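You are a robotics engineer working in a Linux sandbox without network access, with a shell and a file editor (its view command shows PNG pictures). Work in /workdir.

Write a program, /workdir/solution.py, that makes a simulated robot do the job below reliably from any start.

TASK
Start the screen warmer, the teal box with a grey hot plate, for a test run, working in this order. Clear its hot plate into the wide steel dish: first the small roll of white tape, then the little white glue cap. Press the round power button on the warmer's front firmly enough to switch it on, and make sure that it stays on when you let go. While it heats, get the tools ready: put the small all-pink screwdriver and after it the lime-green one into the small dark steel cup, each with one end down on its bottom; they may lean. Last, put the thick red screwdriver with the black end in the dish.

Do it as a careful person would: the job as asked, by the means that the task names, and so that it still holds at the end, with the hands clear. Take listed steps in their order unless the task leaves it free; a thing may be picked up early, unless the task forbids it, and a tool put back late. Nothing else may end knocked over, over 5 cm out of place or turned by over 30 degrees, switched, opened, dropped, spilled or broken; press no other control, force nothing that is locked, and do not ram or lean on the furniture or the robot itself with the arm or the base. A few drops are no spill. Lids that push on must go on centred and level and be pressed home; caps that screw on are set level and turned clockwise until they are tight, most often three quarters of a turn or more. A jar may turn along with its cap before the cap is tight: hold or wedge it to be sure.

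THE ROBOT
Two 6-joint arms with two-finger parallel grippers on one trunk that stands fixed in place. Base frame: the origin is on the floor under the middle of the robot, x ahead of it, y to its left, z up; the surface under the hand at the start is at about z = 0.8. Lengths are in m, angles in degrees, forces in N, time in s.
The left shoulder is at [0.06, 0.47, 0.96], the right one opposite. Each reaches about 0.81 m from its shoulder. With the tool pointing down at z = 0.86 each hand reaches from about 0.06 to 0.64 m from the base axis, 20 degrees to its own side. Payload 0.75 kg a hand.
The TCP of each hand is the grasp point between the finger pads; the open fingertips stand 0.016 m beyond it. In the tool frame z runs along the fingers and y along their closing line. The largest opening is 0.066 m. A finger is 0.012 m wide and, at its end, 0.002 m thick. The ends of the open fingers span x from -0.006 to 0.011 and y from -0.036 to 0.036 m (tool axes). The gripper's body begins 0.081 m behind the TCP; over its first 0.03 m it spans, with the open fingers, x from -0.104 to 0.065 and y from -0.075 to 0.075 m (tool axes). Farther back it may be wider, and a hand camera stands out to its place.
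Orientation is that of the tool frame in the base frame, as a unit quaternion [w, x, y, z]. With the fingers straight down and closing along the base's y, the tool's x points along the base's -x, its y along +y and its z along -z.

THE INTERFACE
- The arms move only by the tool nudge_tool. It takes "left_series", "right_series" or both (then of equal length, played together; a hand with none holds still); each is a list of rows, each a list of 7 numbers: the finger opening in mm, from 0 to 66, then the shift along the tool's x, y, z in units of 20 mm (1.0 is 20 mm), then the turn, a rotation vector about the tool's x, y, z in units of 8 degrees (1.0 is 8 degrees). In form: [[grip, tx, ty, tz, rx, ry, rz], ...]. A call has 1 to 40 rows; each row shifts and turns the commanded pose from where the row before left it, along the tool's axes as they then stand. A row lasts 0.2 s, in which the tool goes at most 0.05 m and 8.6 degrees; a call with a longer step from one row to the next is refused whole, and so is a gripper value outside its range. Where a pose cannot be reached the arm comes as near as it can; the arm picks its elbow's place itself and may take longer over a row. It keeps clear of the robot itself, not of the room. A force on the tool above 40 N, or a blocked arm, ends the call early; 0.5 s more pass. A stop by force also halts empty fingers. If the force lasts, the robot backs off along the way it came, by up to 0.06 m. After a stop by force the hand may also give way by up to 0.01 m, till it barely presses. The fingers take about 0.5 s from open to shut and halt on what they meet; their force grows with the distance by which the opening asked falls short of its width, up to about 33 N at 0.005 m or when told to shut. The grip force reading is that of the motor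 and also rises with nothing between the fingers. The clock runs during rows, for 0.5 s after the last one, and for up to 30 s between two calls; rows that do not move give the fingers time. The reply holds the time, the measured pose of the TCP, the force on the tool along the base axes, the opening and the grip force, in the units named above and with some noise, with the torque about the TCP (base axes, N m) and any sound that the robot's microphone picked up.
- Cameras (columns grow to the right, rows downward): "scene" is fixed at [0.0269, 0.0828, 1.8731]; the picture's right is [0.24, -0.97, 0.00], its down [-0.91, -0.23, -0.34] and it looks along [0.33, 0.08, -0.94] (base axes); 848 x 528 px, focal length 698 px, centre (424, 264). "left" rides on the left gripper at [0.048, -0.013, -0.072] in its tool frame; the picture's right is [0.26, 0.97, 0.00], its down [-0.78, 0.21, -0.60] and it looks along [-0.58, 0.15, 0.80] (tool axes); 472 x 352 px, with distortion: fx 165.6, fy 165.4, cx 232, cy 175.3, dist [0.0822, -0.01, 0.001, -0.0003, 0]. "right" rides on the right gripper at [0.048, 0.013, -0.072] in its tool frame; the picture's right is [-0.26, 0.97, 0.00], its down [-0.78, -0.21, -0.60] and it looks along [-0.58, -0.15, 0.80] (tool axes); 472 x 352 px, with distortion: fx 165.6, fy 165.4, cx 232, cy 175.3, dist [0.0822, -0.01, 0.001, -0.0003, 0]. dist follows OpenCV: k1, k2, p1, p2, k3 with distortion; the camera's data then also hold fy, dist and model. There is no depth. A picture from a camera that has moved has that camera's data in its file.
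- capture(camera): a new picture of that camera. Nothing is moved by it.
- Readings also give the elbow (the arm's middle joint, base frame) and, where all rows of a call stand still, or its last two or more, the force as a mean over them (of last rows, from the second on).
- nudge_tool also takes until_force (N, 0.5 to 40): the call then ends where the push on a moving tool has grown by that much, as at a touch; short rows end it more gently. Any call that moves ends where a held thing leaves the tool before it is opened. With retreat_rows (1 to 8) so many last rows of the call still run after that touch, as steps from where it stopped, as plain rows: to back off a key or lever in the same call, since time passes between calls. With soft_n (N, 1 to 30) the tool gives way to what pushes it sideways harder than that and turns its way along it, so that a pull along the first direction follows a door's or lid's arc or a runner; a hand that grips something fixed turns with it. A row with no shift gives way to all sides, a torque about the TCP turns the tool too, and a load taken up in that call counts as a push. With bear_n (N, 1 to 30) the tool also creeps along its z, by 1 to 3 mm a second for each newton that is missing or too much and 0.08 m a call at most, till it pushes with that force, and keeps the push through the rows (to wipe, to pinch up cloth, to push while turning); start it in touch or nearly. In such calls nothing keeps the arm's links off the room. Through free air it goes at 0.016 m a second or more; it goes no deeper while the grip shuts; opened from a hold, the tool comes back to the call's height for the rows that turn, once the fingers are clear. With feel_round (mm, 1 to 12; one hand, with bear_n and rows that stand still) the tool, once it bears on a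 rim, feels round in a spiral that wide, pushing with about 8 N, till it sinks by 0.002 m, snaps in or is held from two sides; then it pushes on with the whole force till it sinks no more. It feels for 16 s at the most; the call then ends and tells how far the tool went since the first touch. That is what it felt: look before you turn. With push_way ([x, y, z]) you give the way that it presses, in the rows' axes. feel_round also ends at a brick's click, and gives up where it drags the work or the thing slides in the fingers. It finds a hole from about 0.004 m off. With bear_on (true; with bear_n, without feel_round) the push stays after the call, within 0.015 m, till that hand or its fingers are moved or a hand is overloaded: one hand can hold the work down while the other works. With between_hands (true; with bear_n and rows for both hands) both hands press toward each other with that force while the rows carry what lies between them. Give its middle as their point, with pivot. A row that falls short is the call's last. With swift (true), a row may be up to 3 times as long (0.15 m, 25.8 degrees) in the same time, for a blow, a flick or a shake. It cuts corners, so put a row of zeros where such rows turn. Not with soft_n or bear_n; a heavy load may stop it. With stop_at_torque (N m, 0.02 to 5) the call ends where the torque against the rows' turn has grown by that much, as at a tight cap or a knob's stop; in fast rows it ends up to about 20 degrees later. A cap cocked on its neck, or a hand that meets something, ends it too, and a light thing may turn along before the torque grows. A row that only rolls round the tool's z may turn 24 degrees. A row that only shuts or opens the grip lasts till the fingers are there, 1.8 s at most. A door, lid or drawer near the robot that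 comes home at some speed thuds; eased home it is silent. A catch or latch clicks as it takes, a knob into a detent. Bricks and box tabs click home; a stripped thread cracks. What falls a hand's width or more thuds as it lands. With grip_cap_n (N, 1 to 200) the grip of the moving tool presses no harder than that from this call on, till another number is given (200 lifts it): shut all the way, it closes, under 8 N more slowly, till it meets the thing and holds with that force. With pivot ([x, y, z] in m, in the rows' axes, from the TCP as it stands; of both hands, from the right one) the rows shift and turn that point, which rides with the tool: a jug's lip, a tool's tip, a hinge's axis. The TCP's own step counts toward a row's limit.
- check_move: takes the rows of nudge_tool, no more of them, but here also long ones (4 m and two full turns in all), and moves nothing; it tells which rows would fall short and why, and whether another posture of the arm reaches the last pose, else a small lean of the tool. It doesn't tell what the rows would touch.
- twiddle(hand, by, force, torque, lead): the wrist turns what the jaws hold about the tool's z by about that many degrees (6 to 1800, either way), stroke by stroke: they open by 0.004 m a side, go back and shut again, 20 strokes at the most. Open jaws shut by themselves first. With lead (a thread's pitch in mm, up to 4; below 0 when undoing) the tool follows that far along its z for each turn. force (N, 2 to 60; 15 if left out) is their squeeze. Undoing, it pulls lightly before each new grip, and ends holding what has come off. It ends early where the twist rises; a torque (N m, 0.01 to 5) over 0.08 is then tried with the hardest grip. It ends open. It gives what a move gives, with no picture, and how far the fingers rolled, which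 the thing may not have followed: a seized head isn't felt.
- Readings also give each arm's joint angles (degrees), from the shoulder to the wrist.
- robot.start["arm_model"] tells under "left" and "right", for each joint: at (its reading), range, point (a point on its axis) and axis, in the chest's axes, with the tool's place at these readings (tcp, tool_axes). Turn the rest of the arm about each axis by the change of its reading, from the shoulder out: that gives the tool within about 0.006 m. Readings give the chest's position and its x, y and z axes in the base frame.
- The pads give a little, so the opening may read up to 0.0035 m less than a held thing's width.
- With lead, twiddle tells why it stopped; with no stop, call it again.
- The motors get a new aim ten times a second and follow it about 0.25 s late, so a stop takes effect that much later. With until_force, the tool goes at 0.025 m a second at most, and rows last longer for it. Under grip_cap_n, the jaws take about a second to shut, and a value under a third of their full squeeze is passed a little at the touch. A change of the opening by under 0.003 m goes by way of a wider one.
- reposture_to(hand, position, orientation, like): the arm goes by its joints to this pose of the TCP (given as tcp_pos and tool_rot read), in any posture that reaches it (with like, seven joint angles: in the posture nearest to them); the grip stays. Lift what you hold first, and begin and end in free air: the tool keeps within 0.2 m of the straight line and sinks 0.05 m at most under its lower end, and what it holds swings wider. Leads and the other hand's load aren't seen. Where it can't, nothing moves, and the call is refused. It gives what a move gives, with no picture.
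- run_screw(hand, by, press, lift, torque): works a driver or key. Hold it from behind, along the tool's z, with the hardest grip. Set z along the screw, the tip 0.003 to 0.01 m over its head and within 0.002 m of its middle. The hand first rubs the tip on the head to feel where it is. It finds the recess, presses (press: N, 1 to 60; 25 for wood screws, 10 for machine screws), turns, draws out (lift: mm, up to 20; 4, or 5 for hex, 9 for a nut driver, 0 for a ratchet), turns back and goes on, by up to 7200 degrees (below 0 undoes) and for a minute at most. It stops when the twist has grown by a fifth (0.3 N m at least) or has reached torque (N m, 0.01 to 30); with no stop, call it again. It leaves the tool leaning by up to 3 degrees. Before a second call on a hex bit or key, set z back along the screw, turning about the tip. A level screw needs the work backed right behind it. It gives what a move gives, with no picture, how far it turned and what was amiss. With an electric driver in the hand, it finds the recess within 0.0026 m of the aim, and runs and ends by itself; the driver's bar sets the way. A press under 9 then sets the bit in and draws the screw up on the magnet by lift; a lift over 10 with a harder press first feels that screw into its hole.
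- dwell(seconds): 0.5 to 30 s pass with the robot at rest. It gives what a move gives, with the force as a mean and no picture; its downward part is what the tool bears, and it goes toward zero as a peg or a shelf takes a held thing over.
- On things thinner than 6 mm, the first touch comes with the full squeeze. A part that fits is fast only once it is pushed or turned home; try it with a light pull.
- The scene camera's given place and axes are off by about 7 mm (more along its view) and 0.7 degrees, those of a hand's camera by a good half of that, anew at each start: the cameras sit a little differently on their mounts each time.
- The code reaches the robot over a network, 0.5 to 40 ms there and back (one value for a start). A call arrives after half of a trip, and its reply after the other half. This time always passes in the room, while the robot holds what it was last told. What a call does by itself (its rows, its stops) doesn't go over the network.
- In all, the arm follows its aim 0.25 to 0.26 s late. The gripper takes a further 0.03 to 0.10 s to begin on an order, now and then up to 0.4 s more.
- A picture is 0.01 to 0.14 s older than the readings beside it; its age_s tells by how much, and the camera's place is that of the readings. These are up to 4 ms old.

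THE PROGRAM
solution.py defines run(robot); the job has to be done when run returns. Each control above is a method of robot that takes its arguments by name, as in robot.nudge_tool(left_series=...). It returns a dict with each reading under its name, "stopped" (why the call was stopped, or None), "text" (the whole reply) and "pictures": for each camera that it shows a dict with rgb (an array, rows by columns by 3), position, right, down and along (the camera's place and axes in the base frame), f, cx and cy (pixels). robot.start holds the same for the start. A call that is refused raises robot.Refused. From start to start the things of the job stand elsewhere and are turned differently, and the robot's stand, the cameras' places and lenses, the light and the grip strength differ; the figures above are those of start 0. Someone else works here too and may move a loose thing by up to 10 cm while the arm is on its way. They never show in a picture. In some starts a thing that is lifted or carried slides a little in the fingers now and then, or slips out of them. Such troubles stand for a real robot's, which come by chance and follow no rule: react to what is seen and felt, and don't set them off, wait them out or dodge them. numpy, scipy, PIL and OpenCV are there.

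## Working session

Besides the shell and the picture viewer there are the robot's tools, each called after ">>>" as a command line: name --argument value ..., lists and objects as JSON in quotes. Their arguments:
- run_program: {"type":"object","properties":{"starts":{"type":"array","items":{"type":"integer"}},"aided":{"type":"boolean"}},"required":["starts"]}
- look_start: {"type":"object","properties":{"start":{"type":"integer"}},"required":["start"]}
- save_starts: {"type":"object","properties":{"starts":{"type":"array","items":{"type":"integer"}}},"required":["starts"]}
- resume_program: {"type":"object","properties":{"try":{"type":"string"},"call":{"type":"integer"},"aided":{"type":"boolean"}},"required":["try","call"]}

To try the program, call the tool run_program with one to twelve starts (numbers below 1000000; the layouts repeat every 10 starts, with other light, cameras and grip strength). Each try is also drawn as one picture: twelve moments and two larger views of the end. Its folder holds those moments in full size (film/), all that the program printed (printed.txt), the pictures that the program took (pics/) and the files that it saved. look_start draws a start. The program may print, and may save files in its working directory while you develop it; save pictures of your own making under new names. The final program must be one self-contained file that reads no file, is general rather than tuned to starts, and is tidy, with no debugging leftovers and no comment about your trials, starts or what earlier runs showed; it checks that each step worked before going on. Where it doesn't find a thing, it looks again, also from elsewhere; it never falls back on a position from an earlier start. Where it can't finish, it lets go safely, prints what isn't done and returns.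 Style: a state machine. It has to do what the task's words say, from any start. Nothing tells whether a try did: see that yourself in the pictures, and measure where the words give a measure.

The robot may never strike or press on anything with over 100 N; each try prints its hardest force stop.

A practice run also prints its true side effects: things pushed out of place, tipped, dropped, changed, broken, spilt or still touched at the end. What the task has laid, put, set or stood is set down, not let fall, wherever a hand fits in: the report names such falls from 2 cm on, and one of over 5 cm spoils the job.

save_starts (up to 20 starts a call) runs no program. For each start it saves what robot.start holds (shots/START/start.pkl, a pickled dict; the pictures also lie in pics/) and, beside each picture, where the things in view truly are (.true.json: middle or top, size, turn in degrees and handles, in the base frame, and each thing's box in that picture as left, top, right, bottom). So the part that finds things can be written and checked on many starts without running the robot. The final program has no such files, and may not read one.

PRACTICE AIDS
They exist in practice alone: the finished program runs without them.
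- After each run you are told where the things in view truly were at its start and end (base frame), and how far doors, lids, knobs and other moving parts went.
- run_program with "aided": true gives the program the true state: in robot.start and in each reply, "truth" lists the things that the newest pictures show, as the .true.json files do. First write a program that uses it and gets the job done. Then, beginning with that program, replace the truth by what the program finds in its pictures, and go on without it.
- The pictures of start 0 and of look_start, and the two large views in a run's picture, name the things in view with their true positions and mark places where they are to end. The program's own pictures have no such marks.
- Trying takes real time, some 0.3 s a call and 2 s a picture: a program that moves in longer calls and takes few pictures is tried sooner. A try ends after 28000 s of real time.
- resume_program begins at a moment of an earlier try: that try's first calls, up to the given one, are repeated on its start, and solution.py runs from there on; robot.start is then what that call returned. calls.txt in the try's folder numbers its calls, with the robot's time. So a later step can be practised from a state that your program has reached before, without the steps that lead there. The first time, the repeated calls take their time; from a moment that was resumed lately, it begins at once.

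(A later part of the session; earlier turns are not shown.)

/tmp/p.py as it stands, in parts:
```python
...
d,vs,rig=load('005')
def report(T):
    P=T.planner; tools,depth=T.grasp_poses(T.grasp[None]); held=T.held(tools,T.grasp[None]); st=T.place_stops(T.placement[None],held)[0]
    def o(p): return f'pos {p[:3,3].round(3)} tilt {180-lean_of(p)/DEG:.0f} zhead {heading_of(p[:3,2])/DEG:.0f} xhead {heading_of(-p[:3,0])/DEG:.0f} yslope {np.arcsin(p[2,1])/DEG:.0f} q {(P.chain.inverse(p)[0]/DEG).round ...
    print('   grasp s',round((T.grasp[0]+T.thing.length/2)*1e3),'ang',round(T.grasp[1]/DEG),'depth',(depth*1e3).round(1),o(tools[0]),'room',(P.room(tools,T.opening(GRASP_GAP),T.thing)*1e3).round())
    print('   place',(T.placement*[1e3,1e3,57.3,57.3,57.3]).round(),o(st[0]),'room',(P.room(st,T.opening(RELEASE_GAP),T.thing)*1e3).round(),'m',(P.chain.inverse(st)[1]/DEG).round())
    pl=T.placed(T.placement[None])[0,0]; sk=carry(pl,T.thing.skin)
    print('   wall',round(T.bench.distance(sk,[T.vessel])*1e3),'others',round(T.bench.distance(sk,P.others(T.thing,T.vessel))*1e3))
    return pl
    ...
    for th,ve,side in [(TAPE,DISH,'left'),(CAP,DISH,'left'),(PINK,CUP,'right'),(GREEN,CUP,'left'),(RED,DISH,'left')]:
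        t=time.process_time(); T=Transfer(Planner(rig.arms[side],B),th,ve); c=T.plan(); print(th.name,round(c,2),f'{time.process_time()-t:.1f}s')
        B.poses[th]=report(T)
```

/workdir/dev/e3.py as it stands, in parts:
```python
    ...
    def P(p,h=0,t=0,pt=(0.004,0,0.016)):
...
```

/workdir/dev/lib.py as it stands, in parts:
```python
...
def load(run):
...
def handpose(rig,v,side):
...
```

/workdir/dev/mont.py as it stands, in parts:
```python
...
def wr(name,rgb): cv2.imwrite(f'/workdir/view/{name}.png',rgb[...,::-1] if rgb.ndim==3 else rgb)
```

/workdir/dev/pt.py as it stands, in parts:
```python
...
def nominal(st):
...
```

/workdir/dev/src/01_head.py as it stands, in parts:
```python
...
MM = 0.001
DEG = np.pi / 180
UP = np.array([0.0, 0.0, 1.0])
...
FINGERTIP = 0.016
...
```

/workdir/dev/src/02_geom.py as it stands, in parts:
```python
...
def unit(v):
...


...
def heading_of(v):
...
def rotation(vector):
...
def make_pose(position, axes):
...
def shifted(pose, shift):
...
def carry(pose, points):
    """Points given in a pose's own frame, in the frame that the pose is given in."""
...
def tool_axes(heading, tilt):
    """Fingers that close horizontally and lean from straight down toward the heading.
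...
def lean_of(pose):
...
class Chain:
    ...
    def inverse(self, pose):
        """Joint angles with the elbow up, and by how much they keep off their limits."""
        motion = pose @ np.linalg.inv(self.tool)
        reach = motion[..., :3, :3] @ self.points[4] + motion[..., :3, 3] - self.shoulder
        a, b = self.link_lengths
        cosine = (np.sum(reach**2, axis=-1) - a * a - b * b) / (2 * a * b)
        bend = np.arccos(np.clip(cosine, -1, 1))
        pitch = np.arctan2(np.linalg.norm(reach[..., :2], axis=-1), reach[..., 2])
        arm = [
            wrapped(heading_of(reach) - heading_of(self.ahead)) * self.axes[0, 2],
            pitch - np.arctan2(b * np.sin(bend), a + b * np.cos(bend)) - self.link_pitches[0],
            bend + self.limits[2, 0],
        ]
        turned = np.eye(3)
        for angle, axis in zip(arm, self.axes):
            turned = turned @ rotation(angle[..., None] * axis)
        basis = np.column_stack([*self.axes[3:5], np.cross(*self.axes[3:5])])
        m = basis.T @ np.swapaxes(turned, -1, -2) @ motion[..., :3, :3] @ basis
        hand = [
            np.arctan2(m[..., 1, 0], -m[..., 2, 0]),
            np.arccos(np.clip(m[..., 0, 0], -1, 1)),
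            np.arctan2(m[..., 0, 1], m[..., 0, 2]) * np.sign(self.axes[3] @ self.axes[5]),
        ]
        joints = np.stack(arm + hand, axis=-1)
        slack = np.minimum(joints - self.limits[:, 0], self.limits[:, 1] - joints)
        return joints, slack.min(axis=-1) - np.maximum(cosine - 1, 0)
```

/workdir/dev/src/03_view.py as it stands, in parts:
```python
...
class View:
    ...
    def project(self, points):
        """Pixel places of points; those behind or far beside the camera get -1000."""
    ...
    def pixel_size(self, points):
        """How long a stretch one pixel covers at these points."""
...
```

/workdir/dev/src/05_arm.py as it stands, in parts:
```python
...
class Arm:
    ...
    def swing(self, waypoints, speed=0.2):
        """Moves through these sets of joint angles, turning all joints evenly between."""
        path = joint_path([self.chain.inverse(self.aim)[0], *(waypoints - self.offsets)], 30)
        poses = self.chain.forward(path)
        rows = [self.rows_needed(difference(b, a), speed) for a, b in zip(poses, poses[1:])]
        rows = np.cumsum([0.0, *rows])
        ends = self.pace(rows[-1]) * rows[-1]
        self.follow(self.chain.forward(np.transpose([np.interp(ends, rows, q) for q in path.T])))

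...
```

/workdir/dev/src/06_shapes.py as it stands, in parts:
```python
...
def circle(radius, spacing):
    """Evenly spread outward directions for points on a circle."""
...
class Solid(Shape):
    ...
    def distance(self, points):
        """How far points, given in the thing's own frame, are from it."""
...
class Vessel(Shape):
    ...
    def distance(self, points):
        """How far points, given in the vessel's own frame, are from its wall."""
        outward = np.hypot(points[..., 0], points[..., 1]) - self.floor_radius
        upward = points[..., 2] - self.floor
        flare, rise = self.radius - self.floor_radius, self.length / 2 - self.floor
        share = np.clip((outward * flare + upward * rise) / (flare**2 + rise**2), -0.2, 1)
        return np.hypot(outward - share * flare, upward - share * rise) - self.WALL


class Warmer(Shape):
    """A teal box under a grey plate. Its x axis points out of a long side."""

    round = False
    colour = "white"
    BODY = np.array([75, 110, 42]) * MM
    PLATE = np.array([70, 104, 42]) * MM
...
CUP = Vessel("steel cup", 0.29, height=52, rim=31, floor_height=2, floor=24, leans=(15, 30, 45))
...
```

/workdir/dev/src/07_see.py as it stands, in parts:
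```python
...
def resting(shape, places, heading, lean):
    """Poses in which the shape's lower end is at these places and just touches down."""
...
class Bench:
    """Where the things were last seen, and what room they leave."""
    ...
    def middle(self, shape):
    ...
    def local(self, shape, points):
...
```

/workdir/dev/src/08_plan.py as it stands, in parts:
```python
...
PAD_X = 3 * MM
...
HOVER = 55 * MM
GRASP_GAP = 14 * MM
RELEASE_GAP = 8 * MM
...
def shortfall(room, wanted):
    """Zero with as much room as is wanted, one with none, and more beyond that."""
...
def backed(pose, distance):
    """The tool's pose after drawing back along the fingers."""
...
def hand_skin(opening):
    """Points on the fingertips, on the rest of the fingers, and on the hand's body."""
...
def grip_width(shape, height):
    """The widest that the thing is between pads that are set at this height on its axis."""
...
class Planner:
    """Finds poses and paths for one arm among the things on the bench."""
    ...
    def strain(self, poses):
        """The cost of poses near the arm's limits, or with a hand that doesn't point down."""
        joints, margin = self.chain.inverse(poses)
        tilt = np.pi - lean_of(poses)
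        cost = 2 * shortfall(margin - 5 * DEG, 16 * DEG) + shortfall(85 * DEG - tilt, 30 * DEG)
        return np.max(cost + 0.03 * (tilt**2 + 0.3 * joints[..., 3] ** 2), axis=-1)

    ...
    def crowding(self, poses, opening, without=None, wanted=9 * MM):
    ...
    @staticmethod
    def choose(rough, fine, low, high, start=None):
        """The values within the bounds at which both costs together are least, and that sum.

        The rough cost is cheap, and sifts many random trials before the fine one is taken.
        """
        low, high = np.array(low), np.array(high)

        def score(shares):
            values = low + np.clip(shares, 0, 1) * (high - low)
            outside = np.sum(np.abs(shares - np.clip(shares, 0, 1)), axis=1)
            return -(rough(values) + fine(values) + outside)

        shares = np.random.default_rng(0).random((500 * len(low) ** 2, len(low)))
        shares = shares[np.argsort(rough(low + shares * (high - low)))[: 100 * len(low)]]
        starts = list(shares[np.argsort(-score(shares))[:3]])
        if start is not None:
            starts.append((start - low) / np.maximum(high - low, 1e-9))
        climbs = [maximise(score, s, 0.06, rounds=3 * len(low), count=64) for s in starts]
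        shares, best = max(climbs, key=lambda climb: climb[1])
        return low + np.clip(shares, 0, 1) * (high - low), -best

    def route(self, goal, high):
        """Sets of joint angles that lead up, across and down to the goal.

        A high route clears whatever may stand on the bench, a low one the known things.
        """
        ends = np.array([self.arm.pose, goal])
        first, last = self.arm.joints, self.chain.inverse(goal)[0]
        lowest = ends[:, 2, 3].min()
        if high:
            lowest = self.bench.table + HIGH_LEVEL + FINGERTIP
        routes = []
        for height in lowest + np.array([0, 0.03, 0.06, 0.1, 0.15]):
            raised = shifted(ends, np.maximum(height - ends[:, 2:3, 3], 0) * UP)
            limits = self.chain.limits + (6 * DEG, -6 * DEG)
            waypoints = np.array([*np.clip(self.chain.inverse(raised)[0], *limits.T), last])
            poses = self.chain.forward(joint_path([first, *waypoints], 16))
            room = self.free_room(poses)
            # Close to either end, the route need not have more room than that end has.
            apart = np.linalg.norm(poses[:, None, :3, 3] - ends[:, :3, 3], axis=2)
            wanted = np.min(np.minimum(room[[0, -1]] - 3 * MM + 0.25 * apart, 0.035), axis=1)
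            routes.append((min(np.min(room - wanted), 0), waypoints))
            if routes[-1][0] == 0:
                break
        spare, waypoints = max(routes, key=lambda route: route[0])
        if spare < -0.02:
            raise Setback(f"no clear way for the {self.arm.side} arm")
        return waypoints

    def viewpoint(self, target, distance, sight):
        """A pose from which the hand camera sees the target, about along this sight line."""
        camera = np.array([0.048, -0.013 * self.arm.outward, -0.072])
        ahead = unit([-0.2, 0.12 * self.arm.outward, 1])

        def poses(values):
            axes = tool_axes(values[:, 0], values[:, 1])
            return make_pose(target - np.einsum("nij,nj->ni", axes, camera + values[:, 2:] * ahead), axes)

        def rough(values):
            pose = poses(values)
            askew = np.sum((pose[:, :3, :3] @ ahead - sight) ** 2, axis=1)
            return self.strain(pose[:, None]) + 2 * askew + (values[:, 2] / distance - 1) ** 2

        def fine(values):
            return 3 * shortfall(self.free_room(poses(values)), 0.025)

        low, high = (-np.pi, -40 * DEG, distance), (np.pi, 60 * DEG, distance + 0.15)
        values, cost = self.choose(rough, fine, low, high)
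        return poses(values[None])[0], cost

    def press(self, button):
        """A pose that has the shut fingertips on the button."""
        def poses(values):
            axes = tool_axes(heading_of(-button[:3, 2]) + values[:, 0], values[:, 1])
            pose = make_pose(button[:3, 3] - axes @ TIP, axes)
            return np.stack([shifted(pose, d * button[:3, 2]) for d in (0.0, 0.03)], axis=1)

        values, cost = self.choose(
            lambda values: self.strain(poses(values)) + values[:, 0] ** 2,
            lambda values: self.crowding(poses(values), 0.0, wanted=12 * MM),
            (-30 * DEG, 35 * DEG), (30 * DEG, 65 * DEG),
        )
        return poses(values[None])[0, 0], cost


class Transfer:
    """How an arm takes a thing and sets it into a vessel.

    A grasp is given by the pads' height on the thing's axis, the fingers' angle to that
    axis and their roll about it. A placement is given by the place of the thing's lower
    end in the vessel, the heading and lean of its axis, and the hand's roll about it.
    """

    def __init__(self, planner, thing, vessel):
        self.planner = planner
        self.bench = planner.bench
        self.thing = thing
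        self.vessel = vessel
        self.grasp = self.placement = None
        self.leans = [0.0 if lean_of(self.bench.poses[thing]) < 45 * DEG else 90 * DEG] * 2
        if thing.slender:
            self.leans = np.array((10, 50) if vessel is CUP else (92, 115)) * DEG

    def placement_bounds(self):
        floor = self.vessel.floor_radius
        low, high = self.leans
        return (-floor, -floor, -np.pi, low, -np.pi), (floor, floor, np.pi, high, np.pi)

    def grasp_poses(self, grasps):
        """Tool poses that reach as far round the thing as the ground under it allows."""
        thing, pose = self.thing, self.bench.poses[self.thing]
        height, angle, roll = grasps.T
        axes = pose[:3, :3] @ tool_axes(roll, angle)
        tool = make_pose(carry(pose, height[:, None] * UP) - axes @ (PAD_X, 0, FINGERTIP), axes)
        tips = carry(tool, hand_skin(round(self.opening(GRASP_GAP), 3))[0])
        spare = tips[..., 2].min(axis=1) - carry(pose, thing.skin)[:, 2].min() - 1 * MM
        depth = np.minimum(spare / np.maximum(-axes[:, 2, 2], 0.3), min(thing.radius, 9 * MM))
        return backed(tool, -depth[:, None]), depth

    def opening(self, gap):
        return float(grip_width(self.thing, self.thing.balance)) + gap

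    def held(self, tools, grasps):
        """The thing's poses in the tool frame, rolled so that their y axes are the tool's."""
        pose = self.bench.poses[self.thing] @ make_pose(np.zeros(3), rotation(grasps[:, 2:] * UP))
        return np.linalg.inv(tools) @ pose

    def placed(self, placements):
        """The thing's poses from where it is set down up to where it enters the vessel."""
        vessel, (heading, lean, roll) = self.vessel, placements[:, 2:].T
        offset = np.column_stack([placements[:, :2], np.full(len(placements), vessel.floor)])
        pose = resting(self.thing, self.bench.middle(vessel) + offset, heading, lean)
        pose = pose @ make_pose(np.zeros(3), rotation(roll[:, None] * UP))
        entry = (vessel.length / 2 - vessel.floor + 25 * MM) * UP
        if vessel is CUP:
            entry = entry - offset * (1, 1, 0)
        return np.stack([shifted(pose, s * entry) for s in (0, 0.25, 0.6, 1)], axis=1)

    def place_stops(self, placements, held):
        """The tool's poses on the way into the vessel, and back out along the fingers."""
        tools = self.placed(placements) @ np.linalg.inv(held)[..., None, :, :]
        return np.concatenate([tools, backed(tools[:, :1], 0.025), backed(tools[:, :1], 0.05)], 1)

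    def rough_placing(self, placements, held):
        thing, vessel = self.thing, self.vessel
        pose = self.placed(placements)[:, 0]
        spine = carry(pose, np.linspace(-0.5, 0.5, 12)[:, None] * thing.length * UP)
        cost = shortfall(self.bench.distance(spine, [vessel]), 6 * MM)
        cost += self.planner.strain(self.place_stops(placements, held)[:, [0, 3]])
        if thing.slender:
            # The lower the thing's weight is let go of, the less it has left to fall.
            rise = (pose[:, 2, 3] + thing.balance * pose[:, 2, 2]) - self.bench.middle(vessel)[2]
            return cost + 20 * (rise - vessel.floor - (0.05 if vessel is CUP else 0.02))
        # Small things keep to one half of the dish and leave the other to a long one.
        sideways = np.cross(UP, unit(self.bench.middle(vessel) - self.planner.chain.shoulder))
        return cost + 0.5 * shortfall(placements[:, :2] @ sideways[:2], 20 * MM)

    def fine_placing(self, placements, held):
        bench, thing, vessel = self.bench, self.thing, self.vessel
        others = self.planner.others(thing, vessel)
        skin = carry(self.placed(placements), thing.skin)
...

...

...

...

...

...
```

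```bash
cd /workdir; python3 - <<'E'
p='dev/src/02_geom.py'; s=open(p).read()
s=s.replace('''        """Joint angles with the elbow up, and by how much they keep off their limits."""''','''        """Joint angles with the elbow up; beyond its reach the elbow is overstretched."""''')
s=s.replace("            bend + self.limits[2, 0],","            bend + self.limits[2, 0] - 2 * np.maximum(cosine - 1, 0),")
old=s[s.index("        joints = np.stack(arm + hand, axis=-1)"):]
s=s.replace(old,'''        return np.stack(arm + hand, axis=-1)

    def margin(self, joints):
        """How far the joints keep off their limits; the singular ones count a third."""
        below = (joints - self.limits[:, 0]) / (1, 1, 3, 1, 3, 1)
        return np.minimum(below, self.limits[:, 1] - joints).min(axis=-1)


''')
open(p,'w').write(s)
p='dev/src/05_arm.py'; s=open(p).read()
s=s.replace("self.chain.inverse(self.aim)[0]","self.chain.inverse(self.aim)")
open(p,'w').write(s)
p='dev/src/06_shapes.py'; s=open(p).read()
s=s.replace('''        return np.hypot(outward - share * flare, upward - share * rise) - self.WALL
''','''        return np.hypot(outward - share * flare, upward - share * rise) - self.WALL

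    def room_inside(self, points):
        """Like distance, but negative for points that are outside and below the rim."""
        upward = (points[..., 2] - self.floor) / (self.length / 2 - self.floor)
        wall = self.floor_radius + upward * (self.radius - self.floor_radius)
        outside = (np.hypot(points[..., 0], points[..., 1]) > wall) & (upward < 1)
        return np.where(outside, -1, 1) * self.distance(points) - 2 * self.WALL * outside
''')
open(p,'w').write(s)
p='dev/src/08_plan.py'; s=open(p).read()
s=s.replace('''        joints, margin = self.chain.inverse(poses)
        tilt = np.pi - lean_of(poses)
        cost = 2 * shortfall(margin - 5 * DEG, 16 * DEG) + shortfall(85 * DEG - tilt, 30 * DEG)
''','''        joints = self.chain.inverse(poses) - self.arm.offsets
        tilt = np.pi - lean_of(poses)
        cost = 2 * shortfall(self.chain.margin(joints) - 2 * DEG, 7 * DEG)
        cost += shortfall(85 * DEG - tilt, 30 * DEG)
''').replace("self.chain.inverse(goal)[0]","self.chain.inverse(goal)").replace("self.chain.inverse(raised)[0]","self.chain.inverse(raised)")
s=s.replace("limits = self.chain.limits + (6 * DEG, -6 * DEG)","limits = self.chain.limits + np.outer((1, 0.5, 3, 1, 3, 1), (6 * DEG, -6 * DEG))")
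old=s[s.index('class Transfer:'):]
s=s.replace(old,'''class Transfer:
    """How an arm takes a thing and sets it into a vessel.

    A grasp is given by the pads' height on the thing's axis, the fingers' angle to that
    axis and their roll about it; with a flip the hand is turned half round. A placement
    is given by the place of the thing's lower end in the vessel, the heading and lean of
    its axis, and the hand's roll about it.
    """

    def __init__(self, planner, thing, vessel, flip):
        self.planner = planner
        self.bench = planner.bench
        self.thing = thing
        self.vessel = vessel
        self.flip = rotation(flip * np.pi * UP)
        self.grasp = self.placement = None
        self.upright = not thing.slender and lean_of(self.bench.poses[thing]) < 45 * DEG

    def grasp_bounds(self):
        heights = self.thing.balance + np.array([-0.18, 0.18]) * self.thing.length
        angles, rolls = ((0, 60), (-180, 180)) if self.upright else ((35, 145), (-40, 40))
        return np.array([heights, np.multiply(angles, DEG), np.multiply(rolls, DEG)])

    def placement_bounds(self):
        leans, rolls = ((0, 0), (0, 0)) if self.upright else ((90, 90), (-60, 60))
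        if self.thing.slender:
            leans = (10, 50) if self.vessel is CUP else (92, 115)
        floor = (-self.vessel.floor_radius, self.vessel.floor_radius)
        return np.vstack([floor, floor, np.array([(-180, 180), leans, rolls]) * DEG])

    def opening(self, gap):
        return float(grip_width(self.thing, self.thing.balance)) + gap

    def grasp_poses(self, grasps):
        """Tool poses that reach as far round the thing as the ground under it allows."""
        thing, pose = self.thing, self.bench.poses[self.thing]
        height, angle, roll = grasps.T
        axes = pose[:3, :3] @ tool_axes(roll, angle) @ self.flip
        tool = make_pose(carry(pose, height[:, None] * UP) - axes @ (PAD_X, 0, FINGERTIP), axes)
        tips = carry(tool, hand_skin(round(self.opening(GRASP_GAP), 3))[0])
        spare = tips[..., 2].min(axis=1) - carry(pose, thing.skin)[:, 2].min() - 1 * MM
        depth = np.minimum(spare / np.maximum(-axes[:, 2, 2], 0.3), min(thing.radius, 9 * MM))
        return backed(tool, -depth[:, None]), depth

    def held(self, tools, grasps):
        """The thing's poses in the tool frame, rolled so that their y axes lie along the tool's."""
        pose = self.bench.poses[self.thing] @ make_pose(np.zeros(3), rotation(grasps[:, 2:] * UP))
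        return np.linalg.inv(tools) @ pose

    def placed(self, placements):
        """The thing's poses from where it is set down up to where it enters the vessel."""
        vessel, (heading, lean, roll) = self.vessel, placements[:, 2:].T
        offset = np.column_stack([placements[:, :2], np.full(len(placements), vessel.floor)])
        pose = resting(self.thing, self.bench.middle(vessel) + offset, heading, lean)
        pose = pose @ make_pose(np.zeros(3), rotation(roll[:, None] * UP))
        entry = (vessel.length / 2 - vessel.floor + 25 * MM) * UP
        if vessel is CUP:
            entry = entry - offset * (1, 1, 0)
        return np.stack([shifted(pose, s * entry) for s in (0, 0.25, 0.6, 1)], axis=1)

    def place_stops(self, placements, held):
        """The tool's poses on the way into the vessel, and back out along the fingers."""
        tools = self.placed(placements) @ np.linalg.inv(held)[..., None, :, :]
        return np.concatenate([tools, backed(tools[:, :1], 0.025), backed(tools[:, :1], 0.05)], 1)

    def wall_room(self, points):
        return self.vessel.room_inside(self.bench.local(self.vessel, points)).min(axis=-1)

    def rough_placing(self, placements, held):
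        thing, vessel = self.thing, self.vessel
        pose = self.placed(placements)[:, 0]
        spine = carry(pose, np.linspace(-0.5, 0.5, 12)[:, None] * thing.length * UP)
        cost = shortfall(self.wall_room(spine), 6 * MM) + 0.3 * placements[:, 4] ** 2
        cost += self.planner.strain(self.place_stops(placements, held)[:, [0, 3]])
        if thing.slender:
            # The lower the thing's weight is let go of, the less it has left to fall.
            rise = (pose[:, 2, 3] + thing.balance * pose[:, 2, 2]) - self.bench.middle(vessel)[2]
            return cost + 20 * (rise - vessel.floor - (0.05 if vessel is CUP else 0.02))
        # Small things keep to one half of the dish and leave the other to a long one.
        sideways = np.cross(UP, unit(self.bench.middle(vessel) - self.planner.chain.shoulder))
        return cost + 0.5 * shortfall(placements[:, :2] @ sideways[:2], 20 * MM)

    def fine_placing(self, placements, held):
        bench, thing, vessel = self.bench, self.thing, self.vessel
        others = self.planner.others(thing, vessel)
        skin = carry(self.placed(placements), thing.skin)
        cost = 2 * shortfall(self.wall_room(skin[:, :3]).min(axis=1), 6 * MM)
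        # Nothing else may be in its way, nor under it, where it could come to rest on it.
        floor = bench.middle(vessel)[2] + vessel.floor
        sunk = [skin[:, :1] - s * (skin[:, :1, :, 2:] - floor) * UP for s in (0.2, 0.4, 0.6, 0.8)]
        apart = bench.distance(np.concatenate([skin, *sunk], axis=1), others).min(axis=1)
        stops = self.place_stops(placements, held)
        cost += self.planner.crowding(stops, self.opening(RELEASE_GAP), thing)
        return cost + 1.5 * shortfall(apart, 6 * MM)

    def plan(self):
        """Chooses the grasp and the placement together; gives their cost."""
        thing, planner = self.thing, self.planner

        def rough(values):
            tools, depth = self.grasp_poses(values[:, :3])
            cost = planner.strain(np.stack([tools, backed(tools, HOVER)], axis=1))
            cost += 2 * shortfall(depth, min(thing.radius, 7 * MM)) + 3 * tools[:, 2, 1] ** 2
            cost += 3 * ((values[:, 0] - thing.balance) / thing.length) ** 2
            return cost + self.rough_placing(values[:, 3:], self.held(tools, values[:, :3]))

        def fine(values):
            tools = self.grasp_poses(values[:, :3])[0]
            stops = np.stack([backed(tools, s * HOVER) for s in (0, 0.4, 1)], axis=1)
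            cost = planner.crowding(stops, self.opening(GRASP_GAP), thing)
            return cost + self.fine_placing(values[:, 3:], self.held(tools, values[:, :3]))

        bounds = np.vstack([self.grasp_bounds(), self.placement_bounds()])
        values, cost = planner.choose(rough, fine, bounds)
        self.grasp, self.placement = values[:3], values[3:]
        return cost

    def replan(self, held):
        """Chooses the placement anew for the thing as it sits in the hand; gives its cost."""
        self.placement, cost = self.planner.choose(
            lambda values: self.rough_placing(values, held),
            lambda values: self.fine_placing(values, held),
            self.placement_bounds(), start=self.placement,
        )
        return cost


''')
s=s.replace("def choose(rough, fine, low, high, start=None):","def choose(rough, fine, bounds, start=None):").replace("low, high = np.array(low), np.array(high)","low, high = np.transpose(bounds)")
s=s.replace('''        low, high = (-np.pi, -40 * DEG, distance), (np.pi, 60 * DEG, distance + 0.15)
        values, cost = self.choose(rough, fine, low, high)
''','''        bounds = [(-np.pi, np.pi), (-40 * DEG, 60 * DEG), (distance, distance + 0.15)]
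        values, cost = self.choose(rough, fine, bounds)
''').replace("(-30 * DEG, 35 * DEG), (30 * DEG, 65 * DEG),","np.array([(-30, 30), (35, 65)]) * DEG,")
open(p,'w').write(s)
p='/tmp/p.py'; s=open(p).read()
s=s.replace("P.chain.inverse(p)[0]","P.chain.inverse(p)").replace("P.chain.inverse(p)[1]","P.chain.margin(P.chain.inverse(p))").replace("P.chain.inverse(st)[1]","P.chain.margin(P.chain.inverse(st))")
s=s.replace("T=Transfer(Planner(rig.arms[side],B),th,ve); c=T.plan(); print(th.name,round(c,2),","Ts=[Transfer(Planner(rig.arms[side],B),th,ve,f) for f in (0,1)]; c=[T.plan() for T in Ts]; T=Ts[np.argmin(c)]; print(th.name,np.round(c,2),")
open(p,'w').write(s)
E
cp /tmp/p.py dev/tplan.py; python3 dev/tplan.py 0 1
```

```text
start 0 [0.31  0.096 0.826]
tape roll [1.25 1.91] 4.9s
   grasp s 9 ang 42 depth [6.5] pos [0.425 0.576 0.902] tilt 42 zhead 88 xhead 88 yslope 0 q [  4.  13. 116. -48.  63. 119.] m 21 room [9.]
   place [  3.  18. -49.   0.   0.] pos [0.596 0.002 0.826] tilt 42 zhead -49 xhead -49 yslope 0 q [ 39.  61.  45.  11.  33. -17.] m 9 room [ 2.  8. 24. 42.  5. 12.] m [ 9. 11. 11. 10. 10. 10.]
   wall 28 others 100
glue cap [1.13 2.09] 5.7s
   grasp s 12 ang 31 depth [6.] pos [0.355 0.583 0.907] tilt 31 zhead -94 xhead -94 yslope 0 q [ -35.   12.  111.   24.   79. -139.] m 26 room [15.]
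   place [-26.  25. -44.   0.   0.] pos [0.567 0.008 0.831] tilt 31 zhead -44 xhead -44 yslope 0 q [42. 60. 41.  1. 48. -3.] m 10 room [ 4. 11. 28. 45. 10. 16.] m [10. 10.  9.  8. 12. 14.]
   wall 21 others 8
pink screwdriver [0.33 0.32] 4.7s
   grasp s 79 ang 89 depth [6.5] pos [ 0.501 -0.206  0.816] tilt 0 zhead -95 xhead -97 yslope 0 q [ 31.  42.  74.  -0.  65. 128.] m 21 room [8.]
   place [  3. -16. 101.  34.   0.] pos [0.307 0.114 0.871] tilt 55 zhead 101 xhead -79 yslope -0 q [57. 43. 78. 72. 37. 83.] m 12 room [ 9. 28. 55. 91. 27. 39.] m [12. 13. 13. 14. 13. 13.]
   wall 6 others 100
lime-green screwdriver [0.67 0.65] 7.1s
   grasp s 81 ang 80 depth [6.8] pos [0.36  0.223 0.818] tilt 8 zhead 4 xhead 37 yslope -4 q [ 43.  19. 115.  -9.  41.  86.] m 14 room [9.]
   place [ 10. -13.  66.  20.  -2.] pos [0.327 0.099 0.881] tilt 60 zhead 63 xhead -115 yslope 1 q [ 70.  54.  57. -43. 112. -46.] m 14 room [10. 17. 22. 46. 25. 38.] m [14. 13. 11.  9.  9.  3.]
   wall 5 others 5
red screwdriver [0.27 0.16] 7.5s
   grasp s 97 ang 67 depth [6.6] pos [0.465 0.173 0.818] tilt 22 zhead -14 xhead -14 yslope 0 q [ 40.  30.  99. -19.  32.  40.] m 11 room [10.]
   place [-48.   6. 141. 109.   4.] pos [ 0.572 -0.033  0.838] tilt 43 zhead -44 xhead -37 yslope -3 q [45. 61. 42. -1. 34.  6.] m 9 room [ 9. 18. 34. 49. 17. 24.] m [ 9. 10. 10.  9. 10. 10.]
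   wall 6 others 16
start 1 [0.426 0.064 0.826]
tape roll [1.25 1.95] 4.7s
   grasp s 9 ang 42 depth [6.5] pos [0.425 0.576 0.902] tilt 42 zhead 88 xhead 88 yslope 0 q [  4.  13. 116. -48.  63. 119.] m 21 room [9.]
   place [  3.  18. -49.   0.   0.] pos [0.596 0.002 0.826] tilt 42 zhead -49 xhead -49 yslope 0 q [ 39.  61.  45.  11.  33. -17.] m 9 room [ 2.  8. 24. 42.  5. 12.] m [ 9. 11. 11. 10. 10. 10.]
   wall 28 others 100
glue cap [1.13 2.05] 5.5s
   grasp s 12 ang 31 depth [6.] pos [0.355 0.583 0.907] tilt 31 zhead -94 xhead -94 yslope 0 q [ -35.   12.  111.   24.   79. -139.] m 26 room [15.]
   place [-26.  25. -44.   0.   0.] pos [0.567 0.008 0.831] tilt 31 zhead -44 xhead -44 yslope 0 q [42. 60. 41.  1. 48. -3.] m 10 room [ 4. 11. 28. 45. 10. 16.] m [10. 10.  9.  8. 12. 14.]
   wall 21 others 8
pink screwdriver [0.32 0.32] 5.6s
   grasp s 79 ang 89 depth [6.5] pos [ 0.501 -0.206  0.816] tilt 0 zhead -90 xhead -97 yslope 0 q [ 31.  42.  74.   0.  64. 128.] m 21 room [8.]
   place [ -2. -16.  84.  34.  -0.] pos [0.428 0.082 0.871] tilt 55 zhead 84 xhead -96 yslope 0 q [48. 46. 71. 68. 32. 92.] m 11 room [ 9. 28. 55. 91. 27. 39.] m [11. 11. 11. 12. 11. 11.]
   wall 6 others 91
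lime-green screwdriver [0.53 0.54] 7.2s
   grasp s 73 ang 62 depth [7.4] pos [0.36  0.222 0.815] tilt 25 zhead 36 xhead -144 yslope -0 q [ 52.  23. 114. -35.  48. -67.] m 16 room [9.]
   place [  6. -15.  50.  19.  -2.] pos [0.445 0.065 0.88 ] tilt 42 zhead 47 xhead 48 yslope -1 q [ 60.  58.  40. -40.  95. 109.] m 10 room [ 9. 12. 19. 36. 23. 44.] m [10. 10. 10. 10.  8.  4.]
   wall 5 others 4
red screwdriver [0.57 0.69] 8.5s
   grasp s 70 ang 102 depth [6.1] pos [0.491 0.166 0.818] tilt 14 zhead 173 xhead 166 yslope 2 q [  33.   54.   50.    6.   88. -162.] m 13 room [9.]
   place [ 53.  18.  38. 113. -53.] pos [ 0.598 -0.03   0.847] tilt 51 zhead -55 xhead 48 yslope -47 q [40. 62. 43. 26. 27. 77.] m 8 room [ 8. 18. 33. 39. 12.  8.] m [ 8.  9. 10. 10.  8.  7.]
   wall 6 others 10
```

```bash
cd /workdir; cat > /tmp/q.py <<'E'
import sys
__name__='x'
exec(open('/workdir/dev/tplan.py').read())
B=Bench(); B.poses=nominal(0); del B.poses[BUTTON]
P=Planner(rig.arms['left'],B)
u=unit((B.middle(DISH)-P.chain.shoulder)*(1,1,0)); w=np.cross(UP,u)
for rad,lat in [(0,15),(-10,15),(-20,15),(-10,8),(-20,8),(-20,0),(-30,0)]:
  for tilt in (30,34,38,42):
    T=Transfer(P,TAPE,DISH,0); g=np.array([[0.0025,tilt*DEG,0.]]); tools,depth=T.grasp_poses(g); held=T.held(tools,g)
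    best=None
    for dh in (-15,-8,0,8,15):
        pl=np.array([[*(rad*u+lat*w)[:2]*MM,heading_of(u)+dh*DEG,0,0]]); st=T.place_stops(pl,held)[0]
        tips,f,b=(carry(st[0],s) for s in hand_skin(0.041))
        m=P.chain.margin(P.chain.inverse(st)).min()/DEG
        r=(B.distance(f,[DISH])*1e3,B.distance(b,[DISH])*1e3,m,dh)
        if m>4 and (best is None or min(r[:2])>min(best[:2])): best=r
    if best: print(rad,lat,tilt,np.round(best,1))
E
python3 /tmp/q.py
```

```text
0 15 42 [ 1.3 10.6  6.   8. ]
-10 15 38 [ 0.6 23.5  5.9 -8. ]
-10 15 42 [ 2.1 23.2  9.3 -8. ]
-20 15 34 [-0.1 32.6  5.5 -8. ]
-20 15 38 [ 0.  26.6  8.9 15. ]
-20 15 42 [ 0.4 30.9  8.6  0. ]
-10 8 38 [  2.3  23.4   4.3 -15. ]
-10 8 42 [ 0.1 22.4  9.4 -8. ]
-20 8 34 [ 2.7 30.   5.8  8. ]
-20 8 38 [ 1.7 30.7 10.1  0. ]
-20 8 42 [-0.4 31.   8.6  0. ]
-20 0 34 [ 1.8 31.   6.2  0. ]
-20 0 38 [ 0.2 30.1  8.7 15. ]
-20 0 42 [-0.4 30.9  8.5  0. ]
-30 0 30 [ 3.2 39.7  4.6  0. ]
-30 0 34 [ 1.4 39.5  9.3  0. ]
-30 0 38 [-0.3 39.3 10.6  0. ]
-30 0 42 [-0.7 37.8  8.5  8. ]
```

```bash
cd /workdir; cat dev/e2.py | tail -22; cat dev/meas.py | head -30
```

```text
        q=a.chain.inverse(a.aim)[0]; dbg(tag,a.side,'lag mm',(difference(a.read_pose(),a.aim)[:3]*1000).round(1),'dq',((a.read_joints()-q)/DEG).round(1),'q',(q/DEG).round(0),'F',a.reading('force'))
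    def park(a): a.swing(a.station(65*DEG,0.24,0.28)); rep(a,'park')
    park(R); park(L)
    views=[rig.look('scene')]
    for a in (R,L):
        for s,r,h,t,ti in SURVEY:
            a.swing(a.station(s*DEG,r,h,t*DEG,ti*DEG)); rep(a,'survey'); views.append(rig.look(a.side))
        park(a)
    t=_time.process_time()
    n=rig.calibration.fit(views,(np.array([0.2,-0.8]),np.array([1.1,1.0])))
    dbg(n,_time.process_time()-t,rig.calibration.values)
    def P(p,h=0,t=0): return make_pose(p,tool_axes(h*DEG,t*DEG))
    for p in [P([0.38,0.6,1.0]),P([0.425,0.58,0.94],17,30),P([0.355,0.58,0.95],20,30),P([0.30,0.5,0.96],40,0),P([0.26,0.57,0.93]),P([0.37,0.4,1.0]),P([0.37,0.23,0.93],-144,-20),P([0.37,0.23,0.86],-144,-20),P([0.48,0.17,0.92],-14,20),P([0.48,0.17,0.87],-14,20),P([0.42,0.12,0.95],-45,10),P([0.52,0.06,0.93],-42,25),P([0.58,0,0.89],-42,38),P([0.45,0.2,1.0],-30,10)]:
        L.swing(p); rep(L,'low'); rig.look('left')
    # fingers seen from the other hand
    R.swing(R.station(-30*DEG,0.35,0.25)); R.swing(P([0.45,-0.03,1.02],90,30))
    for p,g in [(P([0.45,0.17,1.0],0,0),66),(P([0.45,0.17,1.0],0,0),20),(P([0.45,0.19,1.0],-90,0),20)]:
        L.swing(p); L.set_grip(g*MM); rig.look('right'); rig.look('left')
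    L.set_grip(0.066); park(L)
    for p in [P([0.45,-0.2,1.0],45),P([0.5,-0.21,0.9],83,-20),P([0.5,-0.21,0.86],83,-20),P([0.42,-0.1,0.97],45),P([0.36,0.03,0.96],60,25),P([0.36,0.08,0.94],60,45),P([0.52,-0.08,0.95],42,25)]:
        R.swing(p); rep(R,'low'); rig.look('right')
    park(R); rig.look('scene')
import sys; sys.path.insert(0,'dev')
from sfm import *
from mont import *
V,X,z0=pickle.load(open('dev/sfm2.pkl','rb'))
def get(run,side,tag): return [v for v in V[20:] if v['run'][-1]==run and v['side']==side and v['tag']==tag][0]
def plane(v,o,a,b,w,h,res=0.00025,tick=10):
    u,t=np.meshgrid(np.arange(-w/2,w/2,res),np.arange(-h/2,h/2,res)); P=np.array(o)+u[...,None]*np.array(a)+t[...,None]*np.array(b)
    uv=proj(v['pic'],P,v['pose']).astype(np.float32); im=cv2.remap(v['pic']['rgb'],uv[...,0],uv[...,1],cv2.INTER_CUBIC)
    im=(255*(im/255.)**0.8).astype(np.uint8)
    for i in range(-20,21):
        for j in range(-20,21):
            cv2.circle(im,(int(round((w/2+i*tick/1000)/res)),int(round((h/2+j*tick/1000)/res))),2 if i==0 or j==0 else 1,(0,255,255) if i and j else (255,255,0),-1)
    return im
def rod(v,c,hd,w=0.17,h=0.04):
    a=np.array([np.cos(np.radians(hd)),np.sin(np.radians(hd)),0]); b=np.cross(a,np.array(c)-v['pose'][0]); b/=np.linalg.norm(b)
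    return plane(v,c,a,b,w,h,0.0002)
if __name__=='__main__':
    g=np.array([-0.001,-0.004,0])
    ims=[rod(get('3','left','g3'),g+[.383,.239,.807],36),rod(get('3','left','g4'),g+[.383,.239,.807],36),rod(get('3','left','r2'),g+[.499,.164,.808],-14),rod(get('3','left','r1'),g+[.499,.164,.808],-14),rod(get('3','right','p3'),g+[.498,-.232,.806],-97),rod(get('3','right','p4'),g+[.498,-.232,.806],-97)]
    A=mont(ims,2)
    X_,Y_,Z_=np.eye(3)
    ims=[plane(get('3','left','d1'),g+[.595,-.019,.842],X_,Y_,.17,.17,0.0004),plane(get('3','left','d2'),g+[.595,-.019,.802],X_,Y_,.17,.17,0.0004),
      plane(get('3','left','c1'),g+[.374,.125,.852],X_,Y_,.085,.085,0.0002),plane(get('3','left','c1'),g+[.374,.125,.802],X_,Y_,.085,.085,0.0002),
      plane(get('3','left','tape'),g+[.425,.58,.898],X_,Y_,.0425,.0425,0.0001),plane(get('3','left','f0'),g+[.355,.58,.894],-Y_,-Z_,.0425,.0425,0.0001),
      plane(get('3','left','w1'),g+[.39,.65,.884],X_,Y_,.255,.255,0.0006),plane(get('3','left','f0'),g+[.313,.6,.84],-Y_,-Z_,.17,.17,0.0004)]
    B=mont(ims,4); wr('a',np.vstack([A[:,:1700],B[:,:1700]]))
```

```bash
cd /workdir; cat > /tmp/a.py <<'E'
exec(open('/workdir/dev/lib.py').read())
d,vs,rig=load('004')
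ims=[]
for i in (31,33,35):
    v=vs[i]; H=handpose(rig,v,'left'); op=v.readings['left_opening']
    p=carry(H,np.array([[0,0,-0.04]]))[0]; u=v.project(p); k=0.085/v.pixel_size(p); n=520
    M=np.array([[2*k/n,0,u[0]-k],[0,2*k/n,u[1]-k]])
    im=cv2.warpAffine((255*(v.rgb/255.)**0.5).astype(np.uint8),M,(n,n),flags=cv2.INTER_CUBIC|cv2.WARP_INVERSE_MAP)
    for q in (v.project(carry(H,np.concatenate(hand_skin(round(op,3))[:2])))-M[:,2])/M[0,0]:
        cv2.circle(im,tuple(np.round(q).astype(int)),1,(0,255,0),-1)
    ims.append(im); print(i,v.camera,(np.linalg.inv(H)@v.pose)[:3,3])
d,v5,rig=load('005')
top=np.hstack(ims); ims=[]
for v in (vs[32],vs[34],v5[20]):
    H=handpose(rig,v,'left') if v is v5[20] else None
    ims.append(cv2.resize((255*(v.rgb/255.)**0.45).astype(np.uint8),(520,388),interpolation=cv2.INTER_CUBIC))
wr('a',np.vstack([top,np.hstack(ims)]))
E
python3 /tmp/a.py
```

```text
31 right [ 0.0105 -0.2843 -0.0631]
33 right [ 0.01   -0.2836 -0.0634]
35 right [-0.2989 -0.0147 -0.0809]
```

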